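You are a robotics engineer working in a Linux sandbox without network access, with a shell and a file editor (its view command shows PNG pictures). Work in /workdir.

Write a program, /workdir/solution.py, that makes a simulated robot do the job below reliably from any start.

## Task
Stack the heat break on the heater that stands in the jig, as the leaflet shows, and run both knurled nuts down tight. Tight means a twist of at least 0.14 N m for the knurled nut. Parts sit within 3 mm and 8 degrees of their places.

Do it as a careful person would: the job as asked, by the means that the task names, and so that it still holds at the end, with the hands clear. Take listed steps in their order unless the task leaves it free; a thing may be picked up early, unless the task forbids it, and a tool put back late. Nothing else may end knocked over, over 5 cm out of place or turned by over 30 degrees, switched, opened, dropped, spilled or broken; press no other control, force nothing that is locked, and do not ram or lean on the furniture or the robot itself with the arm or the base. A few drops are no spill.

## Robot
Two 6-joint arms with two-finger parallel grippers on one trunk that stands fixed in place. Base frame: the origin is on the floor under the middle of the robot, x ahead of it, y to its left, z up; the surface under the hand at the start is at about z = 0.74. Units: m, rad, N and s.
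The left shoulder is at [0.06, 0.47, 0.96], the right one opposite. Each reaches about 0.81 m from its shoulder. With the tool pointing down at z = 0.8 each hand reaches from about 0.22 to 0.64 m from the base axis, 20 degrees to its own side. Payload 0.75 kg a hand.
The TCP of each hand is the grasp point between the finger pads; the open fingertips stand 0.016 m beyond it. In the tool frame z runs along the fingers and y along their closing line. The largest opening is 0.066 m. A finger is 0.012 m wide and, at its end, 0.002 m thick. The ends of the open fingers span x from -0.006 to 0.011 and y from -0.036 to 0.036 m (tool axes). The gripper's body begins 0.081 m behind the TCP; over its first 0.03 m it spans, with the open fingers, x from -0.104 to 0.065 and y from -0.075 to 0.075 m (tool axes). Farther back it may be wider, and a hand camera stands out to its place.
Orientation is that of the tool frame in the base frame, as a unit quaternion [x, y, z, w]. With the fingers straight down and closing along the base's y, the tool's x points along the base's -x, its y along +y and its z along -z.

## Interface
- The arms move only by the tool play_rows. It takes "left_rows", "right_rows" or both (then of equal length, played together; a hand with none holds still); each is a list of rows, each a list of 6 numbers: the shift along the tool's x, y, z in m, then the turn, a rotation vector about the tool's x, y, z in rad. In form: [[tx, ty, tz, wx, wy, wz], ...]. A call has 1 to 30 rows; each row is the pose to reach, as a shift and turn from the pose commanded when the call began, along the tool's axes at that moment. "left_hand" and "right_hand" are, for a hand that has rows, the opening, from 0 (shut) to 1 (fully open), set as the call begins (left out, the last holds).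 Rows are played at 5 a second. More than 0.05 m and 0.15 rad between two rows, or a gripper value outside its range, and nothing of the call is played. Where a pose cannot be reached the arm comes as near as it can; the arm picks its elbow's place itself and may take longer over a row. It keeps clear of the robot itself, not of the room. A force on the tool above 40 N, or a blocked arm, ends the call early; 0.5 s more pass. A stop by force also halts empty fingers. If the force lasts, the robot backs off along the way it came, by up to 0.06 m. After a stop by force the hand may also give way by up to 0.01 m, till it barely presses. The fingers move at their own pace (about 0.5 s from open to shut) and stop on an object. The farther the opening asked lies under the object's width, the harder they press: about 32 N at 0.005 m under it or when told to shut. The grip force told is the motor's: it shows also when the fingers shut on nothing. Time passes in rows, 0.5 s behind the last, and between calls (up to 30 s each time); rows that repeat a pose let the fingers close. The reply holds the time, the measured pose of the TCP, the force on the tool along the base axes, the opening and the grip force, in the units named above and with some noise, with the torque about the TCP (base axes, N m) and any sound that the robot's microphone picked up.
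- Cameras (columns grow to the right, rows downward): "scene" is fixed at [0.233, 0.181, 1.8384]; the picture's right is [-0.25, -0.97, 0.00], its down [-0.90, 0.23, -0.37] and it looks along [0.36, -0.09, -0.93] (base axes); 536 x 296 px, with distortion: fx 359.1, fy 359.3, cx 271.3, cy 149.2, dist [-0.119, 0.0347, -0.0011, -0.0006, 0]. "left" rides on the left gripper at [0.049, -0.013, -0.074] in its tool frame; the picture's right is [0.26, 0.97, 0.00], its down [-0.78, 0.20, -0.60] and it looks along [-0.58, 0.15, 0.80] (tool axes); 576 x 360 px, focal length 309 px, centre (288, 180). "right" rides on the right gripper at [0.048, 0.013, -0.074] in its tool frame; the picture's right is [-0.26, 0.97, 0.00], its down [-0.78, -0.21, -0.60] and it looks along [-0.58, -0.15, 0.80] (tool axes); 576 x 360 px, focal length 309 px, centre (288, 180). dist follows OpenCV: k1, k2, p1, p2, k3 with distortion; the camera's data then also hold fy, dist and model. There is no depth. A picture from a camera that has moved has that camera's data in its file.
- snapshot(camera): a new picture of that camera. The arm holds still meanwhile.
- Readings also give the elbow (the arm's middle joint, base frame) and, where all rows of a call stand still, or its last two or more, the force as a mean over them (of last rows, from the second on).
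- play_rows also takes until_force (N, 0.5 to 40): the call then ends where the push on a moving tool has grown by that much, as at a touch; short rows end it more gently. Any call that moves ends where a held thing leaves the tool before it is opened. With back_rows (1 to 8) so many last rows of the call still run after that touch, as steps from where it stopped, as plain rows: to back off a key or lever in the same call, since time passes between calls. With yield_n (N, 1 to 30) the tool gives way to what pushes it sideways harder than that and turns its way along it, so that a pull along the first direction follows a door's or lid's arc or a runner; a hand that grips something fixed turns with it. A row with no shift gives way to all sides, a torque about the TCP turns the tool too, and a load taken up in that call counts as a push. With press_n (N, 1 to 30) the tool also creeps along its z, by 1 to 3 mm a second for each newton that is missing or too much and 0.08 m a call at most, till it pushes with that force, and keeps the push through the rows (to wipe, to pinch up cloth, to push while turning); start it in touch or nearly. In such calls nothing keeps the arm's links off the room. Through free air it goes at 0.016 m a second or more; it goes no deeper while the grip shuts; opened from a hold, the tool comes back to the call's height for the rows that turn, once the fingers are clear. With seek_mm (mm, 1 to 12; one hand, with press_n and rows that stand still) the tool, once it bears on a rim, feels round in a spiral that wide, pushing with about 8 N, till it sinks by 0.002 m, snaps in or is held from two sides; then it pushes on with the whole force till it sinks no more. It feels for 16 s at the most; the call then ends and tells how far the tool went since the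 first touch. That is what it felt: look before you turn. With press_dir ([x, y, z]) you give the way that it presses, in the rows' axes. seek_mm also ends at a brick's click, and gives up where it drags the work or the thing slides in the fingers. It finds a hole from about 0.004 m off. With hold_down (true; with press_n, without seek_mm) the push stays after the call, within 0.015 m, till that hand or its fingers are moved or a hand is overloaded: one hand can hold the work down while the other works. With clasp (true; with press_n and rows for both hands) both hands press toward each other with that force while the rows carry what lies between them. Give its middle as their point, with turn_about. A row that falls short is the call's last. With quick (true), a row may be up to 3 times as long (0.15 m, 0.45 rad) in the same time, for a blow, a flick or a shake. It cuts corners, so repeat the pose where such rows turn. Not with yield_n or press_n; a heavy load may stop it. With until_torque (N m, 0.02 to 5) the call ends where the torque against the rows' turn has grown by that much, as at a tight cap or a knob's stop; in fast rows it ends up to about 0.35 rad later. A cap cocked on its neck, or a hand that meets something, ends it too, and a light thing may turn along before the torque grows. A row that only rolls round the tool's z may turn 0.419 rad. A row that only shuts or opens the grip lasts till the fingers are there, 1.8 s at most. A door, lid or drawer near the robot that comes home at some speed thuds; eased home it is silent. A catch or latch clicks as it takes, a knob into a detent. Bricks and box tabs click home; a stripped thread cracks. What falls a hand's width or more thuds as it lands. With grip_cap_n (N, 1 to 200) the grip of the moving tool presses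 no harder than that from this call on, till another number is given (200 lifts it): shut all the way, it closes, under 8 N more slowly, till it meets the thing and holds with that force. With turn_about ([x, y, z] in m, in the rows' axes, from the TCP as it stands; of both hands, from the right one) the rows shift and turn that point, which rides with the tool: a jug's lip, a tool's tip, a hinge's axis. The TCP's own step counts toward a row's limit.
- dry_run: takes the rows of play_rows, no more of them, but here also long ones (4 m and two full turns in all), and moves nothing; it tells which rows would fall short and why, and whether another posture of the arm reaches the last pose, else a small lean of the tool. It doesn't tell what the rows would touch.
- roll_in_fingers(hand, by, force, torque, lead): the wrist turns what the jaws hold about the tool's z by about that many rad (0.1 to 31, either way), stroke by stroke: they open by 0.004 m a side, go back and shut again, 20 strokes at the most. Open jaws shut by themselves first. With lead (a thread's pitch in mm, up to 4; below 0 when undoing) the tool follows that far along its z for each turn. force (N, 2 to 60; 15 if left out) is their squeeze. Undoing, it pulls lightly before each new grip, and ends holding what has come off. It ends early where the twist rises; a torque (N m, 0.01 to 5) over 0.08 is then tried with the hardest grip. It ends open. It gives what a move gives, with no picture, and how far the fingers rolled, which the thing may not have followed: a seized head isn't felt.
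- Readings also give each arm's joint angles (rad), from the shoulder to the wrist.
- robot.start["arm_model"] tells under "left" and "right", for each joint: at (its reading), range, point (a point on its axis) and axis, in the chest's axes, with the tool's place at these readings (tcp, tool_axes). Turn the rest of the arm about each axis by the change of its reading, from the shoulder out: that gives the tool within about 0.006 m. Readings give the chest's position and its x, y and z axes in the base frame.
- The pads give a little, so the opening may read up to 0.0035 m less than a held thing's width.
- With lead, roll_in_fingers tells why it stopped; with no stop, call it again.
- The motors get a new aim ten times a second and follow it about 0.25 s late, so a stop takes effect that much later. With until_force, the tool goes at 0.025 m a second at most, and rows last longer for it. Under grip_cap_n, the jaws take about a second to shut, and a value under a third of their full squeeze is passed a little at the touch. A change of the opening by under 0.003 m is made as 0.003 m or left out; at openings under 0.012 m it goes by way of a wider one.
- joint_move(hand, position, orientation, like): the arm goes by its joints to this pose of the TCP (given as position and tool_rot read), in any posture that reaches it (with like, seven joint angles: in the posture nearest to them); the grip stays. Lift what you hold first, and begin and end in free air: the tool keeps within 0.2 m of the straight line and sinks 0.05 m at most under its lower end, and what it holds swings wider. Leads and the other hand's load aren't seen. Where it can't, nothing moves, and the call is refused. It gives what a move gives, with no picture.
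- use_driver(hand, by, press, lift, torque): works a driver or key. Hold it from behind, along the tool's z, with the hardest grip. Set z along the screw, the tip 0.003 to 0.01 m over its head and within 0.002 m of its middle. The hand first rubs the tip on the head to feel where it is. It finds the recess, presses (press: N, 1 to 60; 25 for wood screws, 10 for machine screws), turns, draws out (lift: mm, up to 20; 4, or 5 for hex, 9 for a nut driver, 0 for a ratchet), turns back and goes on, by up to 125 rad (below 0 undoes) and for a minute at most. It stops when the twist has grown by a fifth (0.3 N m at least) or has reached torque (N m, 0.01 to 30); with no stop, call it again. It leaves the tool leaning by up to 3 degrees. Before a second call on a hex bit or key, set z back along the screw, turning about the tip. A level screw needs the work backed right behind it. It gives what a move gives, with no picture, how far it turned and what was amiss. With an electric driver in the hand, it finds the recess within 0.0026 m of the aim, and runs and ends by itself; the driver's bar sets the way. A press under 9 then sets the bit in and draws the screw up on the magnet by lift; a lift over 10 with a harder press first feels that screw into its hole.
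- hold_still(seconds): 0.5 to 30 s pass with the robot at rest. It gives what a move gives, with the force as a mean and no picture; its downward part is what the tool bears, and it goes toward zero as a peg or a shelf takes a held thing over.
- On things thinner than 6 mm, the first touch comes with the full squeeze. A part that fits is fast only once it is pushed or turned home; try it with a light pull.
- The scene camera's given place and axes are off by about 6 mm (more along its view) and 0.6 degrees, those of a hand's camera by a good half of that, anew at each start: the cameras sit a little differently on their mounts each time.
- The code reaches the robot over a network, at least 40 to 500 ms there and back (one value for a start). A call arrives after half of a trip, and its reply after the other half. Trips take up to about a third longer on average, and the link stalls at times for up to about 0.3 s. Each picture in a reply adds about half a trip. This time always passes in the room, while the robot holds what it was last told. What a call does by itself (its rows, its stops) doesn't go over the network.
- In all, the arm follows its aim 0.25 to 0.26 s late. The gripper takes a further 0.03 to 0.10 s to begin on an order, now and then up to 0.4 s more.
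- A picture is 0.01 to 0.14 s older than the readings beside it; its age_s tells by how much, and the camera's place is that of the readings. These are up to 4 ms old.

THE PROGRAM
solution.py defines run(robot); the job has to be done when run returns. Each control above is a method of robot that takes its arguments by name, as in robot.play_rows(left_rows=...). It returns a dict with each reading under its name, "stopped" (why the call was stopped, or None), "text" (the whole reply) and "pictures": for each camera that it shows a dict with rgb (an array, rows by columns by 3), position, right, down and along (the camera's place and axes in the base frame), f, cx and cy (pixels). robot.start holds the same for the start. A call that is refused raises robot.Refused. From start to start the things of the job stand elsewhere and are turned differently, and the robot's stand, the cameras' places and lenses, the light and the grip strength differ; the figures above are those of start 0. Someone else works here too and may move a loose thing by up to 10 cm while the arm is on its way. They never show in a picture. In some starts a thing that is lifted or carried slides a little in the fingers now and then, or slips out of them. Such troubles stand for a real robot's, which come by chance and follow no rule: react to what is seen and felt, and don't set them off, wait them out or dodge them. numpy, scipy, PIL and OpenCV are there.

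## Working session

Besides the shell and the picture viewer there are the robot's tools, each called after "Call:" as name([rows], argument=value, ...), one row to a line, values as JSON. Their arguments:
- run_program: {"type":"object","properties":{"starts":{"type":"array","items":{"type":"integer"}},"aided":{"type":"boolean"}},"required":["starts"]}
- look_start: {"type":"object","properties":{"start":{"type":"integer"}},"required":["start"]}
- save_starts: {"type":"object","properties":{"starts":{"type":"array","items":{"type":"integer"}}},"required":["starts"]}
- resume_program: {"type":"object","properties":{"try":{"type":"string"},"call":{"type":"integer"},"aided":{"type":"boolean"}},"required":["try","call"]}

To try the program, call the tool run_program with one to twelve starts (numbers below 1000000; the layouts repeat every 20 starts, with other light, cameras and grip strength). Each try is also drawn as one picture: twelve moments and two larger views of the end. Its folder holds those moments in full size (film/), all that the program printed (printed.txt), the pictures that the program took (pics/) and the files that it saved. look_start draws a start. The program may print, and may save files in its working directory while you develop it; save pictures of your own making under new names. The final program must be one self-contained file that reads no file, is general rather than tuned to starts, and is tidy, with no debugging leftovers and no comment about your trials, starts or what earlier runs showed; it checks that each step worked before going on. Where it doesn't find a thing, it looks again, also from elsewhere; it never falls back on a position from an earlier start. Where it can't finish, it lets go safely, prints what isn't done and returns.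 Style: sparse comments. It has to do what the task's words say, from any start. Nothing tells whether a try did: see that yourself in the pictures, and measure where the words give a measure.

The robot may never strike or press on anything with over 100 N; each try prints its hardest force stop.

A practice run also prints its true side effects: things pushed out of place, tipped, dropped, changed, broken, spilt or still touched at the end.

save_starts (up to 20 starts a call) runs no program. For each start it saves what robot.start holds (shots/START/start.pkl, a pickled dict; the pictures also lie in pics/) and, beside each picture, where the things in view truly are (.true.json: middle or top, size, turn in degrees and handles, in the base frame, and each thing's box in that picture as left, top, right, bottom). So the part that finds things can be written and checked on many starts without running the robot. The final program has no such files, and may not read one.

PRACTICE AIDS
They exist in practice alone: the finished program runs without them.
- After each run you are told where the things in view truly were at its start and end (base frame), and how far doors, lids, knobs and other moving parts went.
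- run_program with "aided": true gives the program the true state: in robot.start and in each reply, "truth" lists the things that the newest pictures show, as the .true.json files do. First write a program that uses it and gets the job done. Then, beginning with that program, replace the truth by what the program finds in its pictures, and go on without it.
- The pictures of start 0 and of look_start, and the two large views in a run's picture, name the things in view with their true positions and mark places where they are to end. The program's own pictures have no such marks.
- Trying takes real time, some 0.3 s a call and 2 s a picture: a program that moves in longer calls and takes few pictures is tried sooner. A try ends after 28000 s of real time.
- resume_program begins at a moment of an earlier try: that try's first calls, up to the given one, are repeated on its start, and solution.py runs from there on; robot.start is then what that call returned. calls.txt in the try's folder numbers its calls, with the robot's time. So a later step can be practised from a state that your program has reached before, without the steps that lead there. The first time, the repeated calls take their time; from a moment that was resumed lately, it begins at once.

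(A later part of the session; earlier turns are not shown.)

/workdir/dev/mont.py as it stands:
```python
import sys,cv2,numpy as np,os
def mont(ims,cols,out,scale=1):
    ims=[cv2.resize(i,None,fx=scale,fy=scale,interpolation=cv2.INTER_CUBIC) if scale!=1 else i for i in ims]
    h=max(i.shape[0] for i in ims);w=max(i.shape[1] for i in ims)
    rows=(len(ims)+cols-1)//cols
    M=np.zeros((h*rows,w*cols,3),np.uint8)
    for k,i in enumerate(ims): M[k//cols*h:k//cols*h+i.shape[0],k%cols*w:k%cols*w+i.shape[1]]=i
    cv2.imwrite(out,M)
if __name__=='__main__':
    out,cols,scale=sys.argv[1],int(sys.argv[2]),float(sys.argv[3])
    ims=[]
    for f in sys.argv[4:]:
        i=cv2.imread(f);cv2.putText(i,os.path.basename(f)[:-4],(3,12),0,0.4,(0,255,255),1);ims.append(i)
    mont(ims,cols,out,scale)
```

```bash
cd /workdir && cat src/e_arm.py && cat dev/hook.py dev/e7.py dev/ov.py
```

```text
# ---------------------------------------------------------------- arms

UPPER_ARM, FOREARM, HAND_LENGTH = np.array([0.05955, 0, 0.3]), 0.3, 0.1998
FLANGE = np.array([[0, 0, 1.0], [0, 1, 0], [-1, 0, 0]])
JOINT_RANGE = np.array([[-3.0, -1.75, 0.42, -2.95, 0.12, -2.95], [3.0, 1.17, 3.0, 2.95, 2.14, 2.95]])
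ERROR_SPREAD = np.r_[np.full(6, 0.03), spread((25, 25, 10), (0.7, 0.7, 2)), spread(4, 0.4)]


class Trouble(Exception):
    pass


class Interrupted(Trouble):
    pass


def hand_axes(heading, tilt, roll=0.0):
    """Fingers tilted from straight down toward a heading; with no roll they close level, the camera below them."""
    return rot(UP * heading) @ rot([0, np.pi - tilt, 0]) @ rot(UP * roll)


def pinching(point, heading, tilt):
    axes = hand_axes(heading, tilt)
    return Pose(point - axes @ PINCH, axes)


class Lag:
    """Learns how far each joint comes to rest from its command, by its load and the way it last turned."""

    def __init__(self):
        self.weights = np.array([[0, 0, 5, 0], [0, 1.5, 5, 1], [0, 1.5, 5, 1],
                                 [0, 0, 3, 0], [0, 5, 4, 1], [0, 0, 4, 0]]) * MM
        self.doubt = np.tile(np.diag(np.array([4, 2, 3, 1]) * MM) ** 2, (6, 1, 1))

    @staticmethod
    def terms(load, way):
        return np.c_[np.ones(6), load, -way, -way * np.abs(load)]

    def expected(self, load, way):
        return (self.weights * self.terms(load, way)).sum(1)

    def learn(self, load, way, moved, lag):
        self.doubt += np.diag(np.array([2, 0, 1, 0]) * MM) ** 2 * min(1.0, 0.02 + np.abs(moved).max())
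        for i, terms in enumerate(self.terms(load, way)):
            surprise = lag[i] - self.weights[i] @ terms
            if way[i] * moved[i] > 0.002 or way[i] * surprise < 0:
                gain = self.doubt[i] @ terms / (terms @ self.doubt[i] @ terms + (0.0012 if i == 0 else 0.003) ** 2)
                self.weights[i] += gain * surprise
                self.doubt[i] -= np.outer(gain, terms @ self.doubt[i])


class Arm:
    def __init__(self, robot, side, on_reply):
        self.robot, self.side, self.on_reply = robot, side, on_reply
        model = robot.start["arm_model"][side]
        self.sign = model["axis"][0][2]
        self.shoulder = Pose(np.add(model["point"][1], robot.start["chest position"]).round(3))
        self.errors = np.zeros(18)
        self.sightings = []
        self.lag = Lag()
        self.command = None
        self.read(robot.start)
        self.mount = self.chain(self.q)[0].inv() @ View(robot.start["pictures"][side]).pose

    def chain(self, q, base=None):
        base = base or self.shoulder
        p, R, axes, points = base.p, base.R, [], []
        x, y = np.eye(3)[:2]
        for axis, angle, link in ((self.sign * UP, q[0], 0 * x), (y, q[1], UPPER_ARM), (y, q[2] - np.pi / 2, 0 * x),
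                                  (self.sign * x, q[3], FOREARM * x), (y, q[4], 0 * x),
                                  (self.sign * x, q[5], HAND_LENGTH * x)):
            axes.append(R @ axis)
            points.append(p)
            R = R @ rot(axis * angle)
            p = p + R @ link
        return Pose(p, R @ FLANGE), np.array(axes), np.array(points)

    def tool_at(self, q):
        return self.chain(q + self.errors[:6], self.shoulder + self.errors[6:12])[0]

    def joints_for(self, tool):
        """The joint readings that put the true tool at a pose, or None if it is out of reach."""
        local = (self.shoulder + self.errors[6:12]).inv() @ tool
        wrist = local.p - HAND_LENGTH * local.R[:, 2]
        upper, crook = np.linalg.norm(UPPER_ARM), np.arctan2(UPPER_ARM[0], UPPER_ARM[2])
        bend = np.arccos(np.clip((wrist @ wrist - upper ** 2 - FOREARM ** 2) / (2 * upper * FOREARM), -1, 1))
        lift = np.arctan2(flat(wrist), wrist[2]) - np.arctan2(FOREARM * np.sin(bend), upper + FOREARM * np.cos(bend))
        M = (rot(UP * bearing(wrist)) @ rot([0, lift + bend - np.pi / 2, 0])).T @ local.R @ FLANGE.T
        q = np.array([self.sign * bearing(wrist), lift - crook, bend + crook, self.sign * np.arctan2(M[1, 0], -M[2, 0]),
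                      np.arccos(np.clip(M[0, 0], -1, 1)), self.sign * np.arctan2(M[0, 1], M[0, 2])]) - self.errors[:6]
        return q if np.all((q > JOINT_RANGE[0]) & (q < JOINT_RANGE[1])) else None

    @property
    def tool(self):
        return self.tool_at(self.q)

    @property
    def lens(self):
        return self.mount + self.errors[12:]

    @property
    def camera(self):
        return self.tool @ self.lens

    def toward(self, point):
        return bearing(point - self.shoulder.p)

    def hand(self, tool=None, gap=None):
        tool, gap = tool or self.tool, self.gap if gap is None else gap
        return [Body(FINGERS[s], tool @ Pose((0, s * gap / 2, 0))) for s in (1, -1)] + [Body(PALM, tool)]

    def looking_at(self, point, distance, heading, tilt, roll=0.0):
        axes = hand_axes(heading, tilt, roll)
        return Pose(point - axes @ self.lens([0, 0, distance]), axes)

    def calibrate(self, camera, information):
        """Refit joint offsets, shoulder and camera mount to all camera poses found in pictures so far."""
        doubt = np.linalg.inv(information + np.eye(6)) + np.diag(spread(0.25, 0.06) ** 2)
        self.sightings.append((self.q, camera, np.linalg.inv(doubt)))
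        for _ in range(3):
            H, pull = np.diag(ERROR_SPREAD ** -2.0), -self.errors / ERROR_SPREAD ** 2
            base = self.shoulder + self.errors[6:12]
            for q, seen, weight in self.sightings:
                tool, axes, points = self.chain(q + self.errors[:6], base)
                expected = tool @ self.lens
                J = np.c_[np.r_[np.cross(axes, expected.p - points).T, axes.T], np.eye(6), np.kron(np.eye(2), tool.R)]
                J[:3, 9:12] = np.cross(np.eye(3), expected.p - base.p).T
                H += J.T @ weight @ J
                pull += J.T @ weight @ (seen - expected)
            self.errors = self.errors + np.linalg.solve(H, pull)

    def read(self, reply):
        q = np.delete(reply[self.side + "_joint angles"], 2)
        told = Pose(reply[self.side + "_position"], Rotation.from_quat(reply[self.side + "_tool_rot"]).as_matrix())
        pose, axes, points = self.chain(q)
        # The pose is told more finely than the joint angles are.
        noise = spread(0.1, 0.05)
        J = np.r_[np.cross(axes, pose.p - points).T, axes.T] / noise[:, None]
        self.q = q + np.linalg.solve(J.T @ J + np.eye(6) / 0.0006 ** 2, J.T @ ((told - pose) / noise))
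        self.gap = reply[self.side + "_finger_gap"]
        self.reply = reply

    def load(self, q):
        pose, axes, points = self.chain(q)
        weights = ((8, (points[1] + points[2]) / 2, 1), (8, (points[2] + points[4]) / 2, 2), (9, pose([-0.015, 0, -0.11]), 5))
        return sum(weight * (axes * np.cross(UP, at - points)).sum(1) * (np.arange(6) <= last) for weight, at, last in weights)

    def anchor(self):
        """Rows count from the commanded pose, which no reading tells: set it."""
        pose = self.chain(self.q - self.lag.expected(self.load(self.q), np.zeros(6)))[0]
        self.on_reply(self.robot.joint_move(hand=self.side, position=pose.p.tolist(),
                                            orientation=Rotation.from_matrix(pose.R).as_quat().tolist(),
                                            like=np.insert(self.q, 2, 0).tolist()))
        self.command = pose

    def play(self, poses, **options):
        while poses:
            rows = []
            for pose in poses[:30]:
                step = self.command.inv() @ pose
                if np.linalg.norm(rotvec(step.R)) > 2.4:
                    break
                rows.append(np.r_[step.p, rotvec(step.R)].round(7).tolist())
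            reply = self.robot.play_rows(**{self.side + "_rows": rows}, **options)
            self.command, poses = poses[len(rows) - 1], poses[len(rows):]
            self.on_reply(reply)
            if reply["stopped"] or "out of reach" in reply["text"]:
                self.command = None
                raise Interrupted(f"the {self.side} arm stopped: {reply['stopped'] or 'out of reach'}")

    def follow(self, path, free=True, **options):
        """Play a path of joint readings, each joint's command leading it by its expected lag."""
        if self.command is None:
            self.anchor()
        start = self.q
        path = np.array([start] + list(path))
        steps = np.diff(path, axis=0)
        ways = np.sign(steps) * (np.abs(steps).sum(0) > np.array([0.3, 0.8, 1, 2, 1.5, 4]) * MM)
        commands = [q - self.lag.expected(self.load(q), way) for q, way in zip(path, np.r_[ways[:1], ways])]
        self.play([self.chain(q)[0] for q in commands + commands[-1:]], **options)
        if free:
            self.lag.learn(self.load(self.q), ways[-1], self.q - start, self.q - commands[-1])

    def glide(self, tool, speed=0.1, straight=True, **options):
        """Go to a true pose, along a straight line or else by the joints, easing in and out."""
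        start, goal = self.tool, self.joints_for(tool)
        if goal is None:
            raise Trouble(f"the {self.side} arm cannot reach {tool.p.round(3)}")
        twist = tool - start
        seconds = max(np.linalg.norm(twist[:3]) / speed, np.abs(goal - self.q).max() / 0.7)
        for n in range(int(seconds * 5) + 2, 400):
            shares = np.interp(np.arange(1, n + 1) / n, [0, 0.12, 0.75, 0.9, 1], [0, 0.07, 0.87, 0.98, 1])
            path = [self.joints_for(start + twist * s) if straight else self.q + (goal - self.q) * s for s in shares]
            if any(q is None for q in path):
                return self.glide(tool, speed, False, **options)
            poses = [start] + [self.tool_at(q) for q in path]
            hops = np.array([b - a for a, b in zip(poses, poses[1:])]).reshape(-1, 2, 3)
            if np.all(np.linalg.norm(hops, axis=2) < [0.028, 0.095]):
                return self.follow(path, **options)

    def settle(self, tool, within=0.6 * MM, tries=4):
        for _ in range(tries):
            miss = tool(PINCH) - self.tool(PINCH)
            if flat(miss) < within and abs(miss[2]) < 1.5 * within:
                return True
            self.glide(tool, 0.04)
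        return False

    def grip(self, gap, force=200):
        if self.command is None:
            self.anchor()
        self.play([self.command] * (7 if gap == 0 else 3), grip_cap_n=force,
                  **{self.side + "_hand": float(min(gap / FULL_GAP, 1))})


# ---- dev hooks
import pickle, time, traceback
np.set_printoptions(precision=2, suppress=True, linewidth=200)
OUT = []
LOG = []
LAGS = []
def say(*a):
    OUT.append(' '.join(' '.join(str(x).split()) if isinstance(x, np.ndarray) else '%.2f' % x if isinstance(x, float) else str(x) for x in a))
_learn = Lag.learn
def learn(self, load, way, moved, lag):
    LAGS.append((id(self), load, way, moved, lag, self.expected(load, way))); _learn(self, load, way, moved, lag)
Lag.learn = learn
def overlay(view, bodies, tag):
    uv = [view.project(b.pose(view.outline(b)[0])).astype(np.float32) for b in bodies]
    LOG.append(dict(tag=tag, png=cv2.imencode('.png', view.rgb[:, :, ::-1].astype(np.uint8))[1], uv=uv, pose=(view.pose.p, view.pose.R), f=view.f,
                    bodies=[(getattr(getattr(b, 'kind', None), 'name', None), b.pose.p, b.pose.R) for b in bodies]))
    return len(LOG) - 1
def finish():
    pickle.dump(dict(log=LOG, lags=LAGS), open('dbg.pkl', 'wb'))
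    open('out.txt', 'w').write('\n'.join(OUT) + '\n')
class Cell:
    def __init__(s, robot):
        s.robot = robot
        s.arms = [Arm(robot, side, s.read) for side in ('left', 'right')]
        s.board = Body(BOARD, Pose([.544, -.008, .75])); s.heater = Body(HEATER, s.board.pose @ HEATER_IN_JIG)
        P = lambda k, x, y, z=0: s.mk(k, s.board.pose @ Pose(np.array([x, y, z]) * MM))
        s.parts = [P(SLEEVE, -70, 225), P(SLEEVE, -15, 225), P(BROWN_RING, 75, 130, 12), P(SPACER, -70, 170), P(SPACER, -70, 120), P(SPACER, -15, 170), P(SPACER, -15, 120),
                   P(STEEL_RING, 75, 220, 12), P(BLACK_RING, 75, -130, 12), P(COLLAR, 75, -220), P(WASHER, -70, -120, 12), P(WASHER, -15, -120, 12), P(NUT, -70, -185), P(NUT, -15, -185)]
    def mk(s, k, pose):
        b = Body(k.solids, pose); b.kind = k; return b
    def read(s, r):
        for a in s.arms: a.read(r)
    def view(s, a):
        r = s.robot.snapshot(camera=a.side); s.truth = r.get('truth')
        return View(r['pictures'][a.side], a.camera, [s.board, s.heater] + s.parts + [b for x in s.arms for b in x.hand()[:2 if x is a else 3]])
    def sight(s, a):
        v = s.view(a); B = [s.board, s.heater] + s.parts; p0 = v.pose
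        n = len(a.sightings)
        aim_camera(v, B, 50 if n == 0 else 24, np.arange(-6, 7) * DEG if n == 0 else np.arange(-2, 3) * DEG)
        f = Fit([v], B, {v: (v.pose, spread(15, 4))}, (6, 4, 2.5, 1.5, 1, .7))
        d = v.pose - p0
        a.calibrate(v.pose, f.information)
        d2 = v.pose - a.camera
        say('sight', overlay(v, B, 'sight'), f.support(s.board), f.support(s.heater), d[:3] / MM, d[3:] / DEG, 'after', d2[:3] / MM, d2[3:] / DEG)
    def survey(s, a):
        own = s.board.pose([0, -a.sign * 0.17, 0]); H = s.heater.pose([0, 0, 0.015])
        for pt, d, h, t, r in ((s.board.pose([0, -a.sign * .08, 0]), .45, 0, 0, 0), (own, .3, 0, -5, 35), (own, .3, 0, -5, -35), (own, .36, 10, 25, 140), (H, .24, 10, 60, 130), (own, .4, 0, 0, 0), (H, .25, 0, 15, 0), (H, .18, 0, 38, 0), (own, .4, 0, 0, 0)):
            T = a.looking_at(pt, d, a.toward(pt) + a.sign * h * DEG, t * DEG, a.sign * r * DEG)
            if a.joints_for(T) is None: say('skip', d, h, t, r); continue
            a.glide(T, 0.15, False); s.sight(a)
        say(a.errors / MM)
def main(robot):
    c = Cell(robot); L, R = c.arms
    for a in c.arms: c.survey(a)
    H = c.heater.pose
    rng = np.random.default_rng(0)
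    for a in c.arms:
        for k in range(3):
            for pt in (H([0, rng.uniform(-.02, .02), .065]), c.board.pose([rng.uniform(-.07, .07), -a.sign * rng.uniform(.13, .22), .05])):
                T = pinching(pt, a.toward(pt) + (a.sign * 20 * DEG if pt[2] < .9 else 0), 45 * DEG)
                mid = pinching(c.board.pose([-.04, -a.sign * .15, .24]), a.sign * 45 * DEG, 45 * DEG)
                a.glide(mid, .15, False); a.glide(T + UP * .02, .15, False)
                E = [(a.tool - (T + UP * .02))[:3]]
                for i in range(4):
                    a.glide(T, .04); E.append((a.tool - T)[:3])
                for dz in (3, 10):
                    a.glide(T + UP * -dz * MM, .02); E.append((a.tool - (T + UP * -dz * MM))[:3])
                say(a.side, pt[2], *[(e @ rot(UP * a.toward(pt)) / MM).round(1) for e in E])
        a.glide(mid, .15, False); a.glide(mid + [-.05, -a.sign * .1, 0], .15, False)
        say(a.lag.weights / MM)
def run(robot):
    try: main(robot)
    except Exception: say(traceback.format_exc())
    finish()
import pickle,glob,cv2,numpy as np,sys
sys.path.insert(0,'/workdir/dev')
from mont import mont
# usage: ov.py RUN cols scale "[idx]" [cropw croph] ; crop is centred on last body's outline; pictures are turned upright
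D=pickle.load(open(glob.glob(f'/workdir/runs/{int(sys.argv[1]):03d}_*/dbg.pkl')[0],'rb'))['log']
cols=int(sys.argv[2]);sc=float(sys.argv[3]);ims=[]
for i in eval(sys.argv[4]):
    d=D[i];im=cv2.imdecode(d['png'],1);im=(255*(im/255.)**.75).astype(np.uint8)
    im=cv2.resize(im,None,fx=sc,fy=sc,interpolation=cv2.INTER_CUBIC)
    for k,uv in enumerate(d['uv']):
        for u in (uv+.5)*sc-.5: cv2.circle(im,(int(round(u[0])),int(round(u[1]))),0 if sc<2.5 else 1,(0,255,255) if k==len(d['uv'])-1 else (255,0,255),-1)
    if len(sys.argv)>5:
        w,h=int(int(sys.argv[5])*sc),int(int(sys.argv[6])*sc)
        c=d['uv'][-1].mean(0)*sc if len(d['uv']) and len(d['uv'][-1]) else np.array([288,100])*sc
        x=int(np.clip(c[0]-w/2,0,im.shape[1]-w));y=int(np.clip(c[1]-h/2,0,im.shape[0]-h));im=im[y:y+h,x:x+w]
    im=im[::-1,::-1].copy();cv2.putText(im,f"{i} {d['tag']}",(3,12),0,0.45,(0,255,255),1);ims.append(im)
mont(ims,cols,'/workdir/pics/m.png')
```

```bash
cd /workdir && ls runs runs/010_start1 shots/0 shots/0/pics && cat runs/010_start1/out.txt && cat runs/010_start1/printed.txt | head -40 && cat shots/0/pics/000_scene.true.json | head -c 3000
```

```text
runs:
002_start1
003_start4
004_start4
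005_start4
006_start4
007_start4
008_start4
009_start4
010_start1
010_start6
010_start9

runs/010_start1:
calls.txt
dbg.pkl
film
film.png
out.txt
pics
printed.txt
solution.py

shots/0:
pics
start.pkl

shots/0/pics:
000_left.json
000_left.png
000_left.true.json
000_right.json
000_right.png
000_right.true.json
000_scene.json
000_scene.png
000_scene.true.json
sight 0 0.84 0.92 [-3.59 -3.04 -2.22] [-1.18 -1.14 2.61] after [-0.01 -0. -0.01] [-0. -0. 0.]
sight 1 0.92 0.00 [-2.41 -2.8 -0.43] [0.4 0.32 0.09] after [ 0.11 -0.26 0.01] [0.06 0.04 0.07]
sight 2 0.97 0.00 [-0.8 -1.65 0.1 ] [ 0.26 0.06 -0.03] after [ 0.02 -0.06 0.15] [0.02 0.02 0.01]
sight 3 0.96 0.97 [-0.42 -0.24 -0.03] [-0.16 -0.1 -0.17] after [ 0.02 -0.11 -0.16] [ 0.01 -0.01 -0.1 ]
sight 4 0.97 0.91 [ 0.28 -1.98 0.76] [-0.13 -0.08 -0.16] after [-0.19 -0.14 -0.04] [-0.05 -0.01 0.03]
sight 5 0.91 0.86 [ 0.13 0.12 -0.28] [0.03 0.04 0.04] after [ 0.13 0.05 -0.16] [0.02 0.03 0.03]
sight 6 0.94 0.89 [-0.1 -0.22 -0.23] [-0.07 -0.01 -0.03] after [ 0. -0.09 -0.13] [-0.04 -0.01 -0.01]
sight 7 0.97 0.92 [ 0.06 -0.22 0.27] [-0.02 -0.01 0.02] after [-0.01 -0.09 0.12] [-0.01 -0.01 0.02]
sight 8 0.89 0.86 [ 0.05 -0.26 -0.05] [ 0.05 -0.01 0.01] after [ 0.05 -0.25 -0.02] [ 0.05 -0.01 0.01]
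[ -1.08 0. -2.21 3.83 -24.92 41.22 -6.09 -0.34 -0.22 -2.63 1.92 1.47 0.42 0.82 1.95 -7.67 -0.85 -2.37]
sight 9 0.84 0.83 [ 2.42 -3.08 2.24] [ 0.4 1.91 -0.27] after [0.01 0. 0.01] [0. 0. 0.]
sight 10 0.90 0.00 [0.61 0.31 0.42] [-0.07 -0.05 -0.02] after [ 0. 0.04 -0.01] [-0.01 -0. -0.01]
sight 11 0.96 0.00 [-0.24 0.01 0.31] [ 0.05 0.1 -0.09] after [-0.05 0.06 0.09] [-0.01 0.01 -0.05]
sight 12 0.97 0.87 [-0.75 -0.39 -0.03] [-0.03 -0.25 -0. ] after [ 0.01 -0.02 -0.06] [-0.01 -0.03 0.01]
sight 13 0.97 0.88 [-0.04 1.87 0.09] [ 0.01 -0.14 0.24] after [-0.14 0.09 -0.11] [-0. -0.01 0.02]
sight 14 0.83 0.85 [ 0.01 -0.6 -0.27] [ 0.05 -0.08 0.08] after [-0.03 -0.51 -0.24] [ 0.05 -0.06 0.07]
sight 15 0.96 0.89 [ 0.19 0.18 -0.52] [0.05 0.06 0.05] after [ 0.22 0.09 -0.35] [0.03 0.03 0.02]
sight 16 0.95 0.92 [-0.42 0.01 -0.26] [0.06 0.03 0.07] after [-0.13 0.03 -0.15] [0.03 0.01 0.03]
sight 17 0.84 0.87 [-0.27 -0.5 -0.02] [-0.02 0.03 -0.08] after [-0.22 -0.41 0.01] [-0.02 0.02 -0.07]
[-3.42 0.46 -0.13 23.85 23.4 -3.72 4.2 -0.38 -0.76 3.51 -1.56 -4.63 0.05 -0.16 0.06 -3.7 -1.21 -0.18]
left 0.97 [-0.7 0.5 -0.8] [ 0.1 -0.1 -0.4] [ 0.2 -0. -1.9] [ 0.3 -0.3 1.1] [ 0.2 -0.5 -0. ] [ 0.3 -0.1 -1.5] [-0. 0. 0.1]
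left 0.80 [-0.2 -0.7 -0.1] [1.7 1.5 0.3] [ 0.1 -0.4 0.3] [ 0.6 -0.5 0.8] [ 0.4 -0.5 0.6] [-0.2 -1.1 -0.2] [-0.4 -0.8 0. ]
left 0.97 [ 0.6 -0.3 -0.8] [ 0.4 -0.7 1. ] [-0.5 0.5 -5.4] [ 0.1 -0.2 1.8] [ 0.4 -0.6 3.6] [0.3 1.4 0.3] [ 0.2 -0.6 0.8]
left 0.80 [-0.9 2.4 -1.3] [ 0. -0.9 0.7] [-0.3 -1.5 -0.3] [-0.2 -1.2 -0.3] [-0.2 -0.4 -0.3] [ 0.3 -0.5 0. ] [ 0.7 0. -0. ]
left 0.97 [-0. -0.7 -0.7] [0.4 0.2 1.5] [ 0.3 0.4 -0. ] [ 0.3 -0.5 -0.6] [ 0.5 0.3 -0.5] [-0. 0.1 -1. ] [-0.1 0. 0.4]
left 0.80 [-1.5 -0.7 -0.5] [-0.1 0.8 -0.1] [-0.4 0.7 -1. ] [ 0.7 -0.1 0.7] [ 0.5 -0.8 0.9] [ 0.1 -1.1 -0.8] [1. 0.4 1.6]
[[ 1.42 0. 6.62 0. ] [ 1.19 2.62 3.9 1.21] [-3.36 2.28 4.57 1.01] [-5.71 0.98 5.88 0.18] [ 3.02 6.6 -0.95 1.43] [ 4.26 0.03 8.64 0.01]]
right 0.97 [0.1 1.1 2.1] [0.4 0.8 0.2] [ 0. -0.2 -0.7] [ 0.5 -0.6 1.2] [-0.2 0. -2.2] [-0.2 0.7 0.3] [-0.3 1.2 -0.6]
right 0.80 [-0.4 0.7 0.4] [ 0.2 -0.9 0.5] [ 0.7 -0.7 0.9] [ 0.4 -0.3 0.1] [-1.2 0.6 -0.9] [-0.1 0.3 0.2] [-0.5 0.2 -0.3]
right 0.97 [0.2 0.8 0.3] [ 0.1 0.2 -1.6] [ 0.1 0.6 -0.1] [-0.3 0.4 1. ] [-0.3 0.4 0. ] [-0.3 0.2 0.1] [0.3 0.4 1.4]
right 0.80 [-0.5 -1.3 -0.3] [-0.2 0. -0.9] [-1.2 0.8 -0.9] [-0.7 -0.3 -0.8] [-0.9 -0.1 -1. ] [-0.4 -0.2 -0.7] [-0.3 -0.4 0.1]
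right 0.97 [-0.3 0.5 -0.2] [ 0.7 1.2 -0.3] [-0.1 -0.4 -1.4] [-1.2 -0. -1.6] [-1. 0.6 -1.4] [ 0.3 -0.6 -0.8] [ 0.1 -0.8 1.4]
right 0.80 [-0. -0.7 0.8] [-1. 0.9 -1.7] [-0.9 1.2 -1.4] [ 0.8 -0. 0.9] [ 0.9 -0.1 0.8] [0.9 0.6 1.1] [-0.3 1. -0.7]
[[-1.35 0. 3.71 0. ] [-0.36 2.82 4.05 1.24] [ 4.4 1.54 4.32 1.1 ] [ 1.01 1.33 -0.75 -0.23] [ 2.34 7.85 2.04 0.14] [-2.61 -0.55 1.35 -0.1 ]]
{"time_s": 0.0, "things": [{"name": "brown fibre ring", "centre": [0.619, 0.122, 0.763], "size": [0.057, 0.057, 0.002], "yaw": -90.0, "tilt": 0, "foot_top_z": [0.762, 0.764], "box": [249, 155, 267, 173]}, {"name": "steel backing ring", "centre": [0.619, 0.212, 0.763], "size": [0.057, 0.057, 0.002], "yaw": -90.0, "tilt": 0, "foot_top_z": [0.762, 0.764], "box": [222, 162, 239, 179]}, {"name": "black fibre ring", "centre": [0.619, -0.138, 0.763], "size": [0.057, 0.057, 0.002], "yaw": -90.0, "tilt": 0, "foot_top_z": [0.762, 0.764], "box": [326, 138, 343, 154]}, {"name": "thick black collar", "centre": [0.619, -0.228, 0.756], "size": [0.057, 0.057, 0.012], "yaw": -90.0, "tilt": 0, "foot_top_z": [0.75, 0.762], "box": [351, 132, 369, 149]}, {"name": "ceramic spacer", "centre": [0.529, 0.112, 0.757], "size": [0.012, 0.012, 0.014], "yaw": -90.0, "tilt": 0, "foot_top_z": [0.75, 0.764]}, {"name": "ceramic spacer", "centre": [0.529, 0.162, 0.757], "size": [0.012, 0.012, 0.014], "yaw": -90.0, "tilt": 0, "foot_top_z": [0.75, 0.764]}, {"name": "ceramic spacer", "centre": [0.474, 0.112, 0.757], "size": [0.012, 0.012, 0.014], "yaw": -90.0, "tilt": 0, "foot_top_z": [0.75, 0.764]}, {"name": "ceramic spacer", "centre": [0.474, 0.162, 0.757], "size": [0.012, 0.012, 0.014], "yaw": -90.0, "tilt": 0, "foot_top_z": [0.75, 0.764]}, {"name": "red terminal sleeve", "centre": [0.529, 0.217, 0.762], "size": [0.01, 0.01, 0.025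], "yaw": -90.0, "tilt": 0, "foot_top_z": [0.75, 0.775]}, {"name": "wide washer", "centre": [0.529, -0.128, 0.763], "size": [0.016, 0.016, 0.002], "yaw": -90.0, "tilt": 0, "foot_top_z": [0.762, 0.764]}, {"name": "red terminal sleeve", "centre": [0.474, 0.217, 0.762], "size": [0.01, 0.01, 0.025], "yaw": -90.0, "tilt": 0, "foot_top_z": [0.75, 0.775]}, {"name": "wide washer", "centre": [0.474, -0.128, 0.763], "size": [0.016, 0.016, 0.002], "yaw": -90.0, "tilt": 0, "foot_top_z": [0.762, 0.764]}, {"name": "knurled nut", "centre": [0.529, -0.193, 0.756], "size": [0.02, 0.02, 0.013], "yaw": -90.0, "tilt": 0, "foot_top_z": [0.75, 0.763], "box": [355, 164, 362, 171]}, {"name": "knurled nut", "centre": [0.474, -0.193, 0.756], "size": [0.02, 0.02, 0.013], "yaw": -90.0, "tilt": 0, "foot_top_z": [0.75, 0.763], "box": [361, 180, 368, 186]}, {"name": "upright heater", "centre": [0.554, -0.008, 0.85], "size": [0.066, 0.062, 0.192], "yaw": -90.0, "tilt": 0, "foot_top_z": [0.754, 0.946], "box": [293, 147, 318, 169]}, {"name": "heat break kit board", "centre": [0.544, -0.008, 0.798], "size": [0.56, 0.33, 0.116], "yaw": -90.0, "tilt": 0, "foot_top_z": [0.74, 0.856], "box": [208, 114, 402, 250]}]}
```

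View /workdir/start0/pics/000_scene.png

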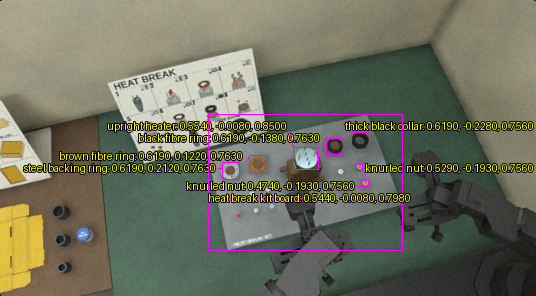

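```bash
cd /workdir && ls runs/010_start1/film runs/010_start1/pics | head -50; sed -n 1,30p runs/010_start1/calls.txt; cat dev/mont.py
```

```text
runs/010_start1/film:
00_0s.png
01_22s.png
02_45s.png
03_64s.png
04_86s.png
05_109s.png
06_130s.png
07_154s.png
08_185s.png
09_219s.png
10_258s.png
11_297s.png

runs/010_start1/pics:
000_left.json
000_left.png
000_right.json
000_right.png
000_scene.json
000_scene.png
003_left.json
003_left.png
006_left.json
006_left.png
009_left.json
009_left.png
013_left.json
013_left.png
016_left.json
016_left.png
020_left.json
020_left.png
022_left.json
022_left.png
025_left.json
025_left.png
027_left.json
027_left.png
031_right.json
031_right.png
034_right.json
034_right.png
037_right.json
037_right.png
041_right.json
041_right.png
044_right.json
044_right.png
048_right.json
1 0.8 s joint_move
2 3.9 s play_rows
3 4.1 s snapshot
4 8.8 s play_rows
5 9.0 s snapshot
6 14.2 s play_rows
7 14.3 s snapshot
8 21.6 s play_rows
9 24.9 s play_rows
10 25.1 s snapshot
11 29.3 s play_rows
12 29.4 s snapshot
13 36.9 s play_rows
14 38.0 s play_rows
15 38.1 s snapshot
16 41.6 s play_rows
17 41.7 s snapshot
18 45.3 s play_rows
19 45.5 s snapshot
20 49.2 s play_rows
21 49.4 s snapshot
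22 51.1 s joint_move
23 53.9 s play_rows
24 54.1 s snapshot
25 58.6 s play_rows
26 58.7 s snapshot
27 63.7 s play_rows
28 64.0 s snapshot
29 71.2 s play_rows
30 74.4 s play_rows
import sys,cv2,numpy as np,os
def mont(ims,cols,out,scale=1):
    ims=[cv2.resize(i,None,fx=scale,fy=scale,interpolation=cv2.INTER_CUBIC) if scale!=1 else i for i in ims]
    h=max(i.shape[0] for i in ims);w=max(i.shape[1] for i in ims)
    rows=(len(ims)+cols-1)//cols
    M=np.zeros((h*rows,w*cols,3),np.uint8)
    for k,i in enumerate(ims): M[k//cols*h:k//cols*h+i.shape[0],k%cols*w:k%cols*w+i.shape[1]]=i
    cv2.imwrite(out,M)
if __name__=='__main__':
    out,cols,scale=sys.argv[1],int(sys.argv[2]),float(sys.argv[3])
    ims=[]
    for f in sys.argv[4:]:
        i=cv2.imread(f);cv2.putText(i,os.path.basename(f)[:-4],(3,12),0,0.4,(0,255,255),1);ims.append(i)
    mont(ims,cols,out,scale)
```

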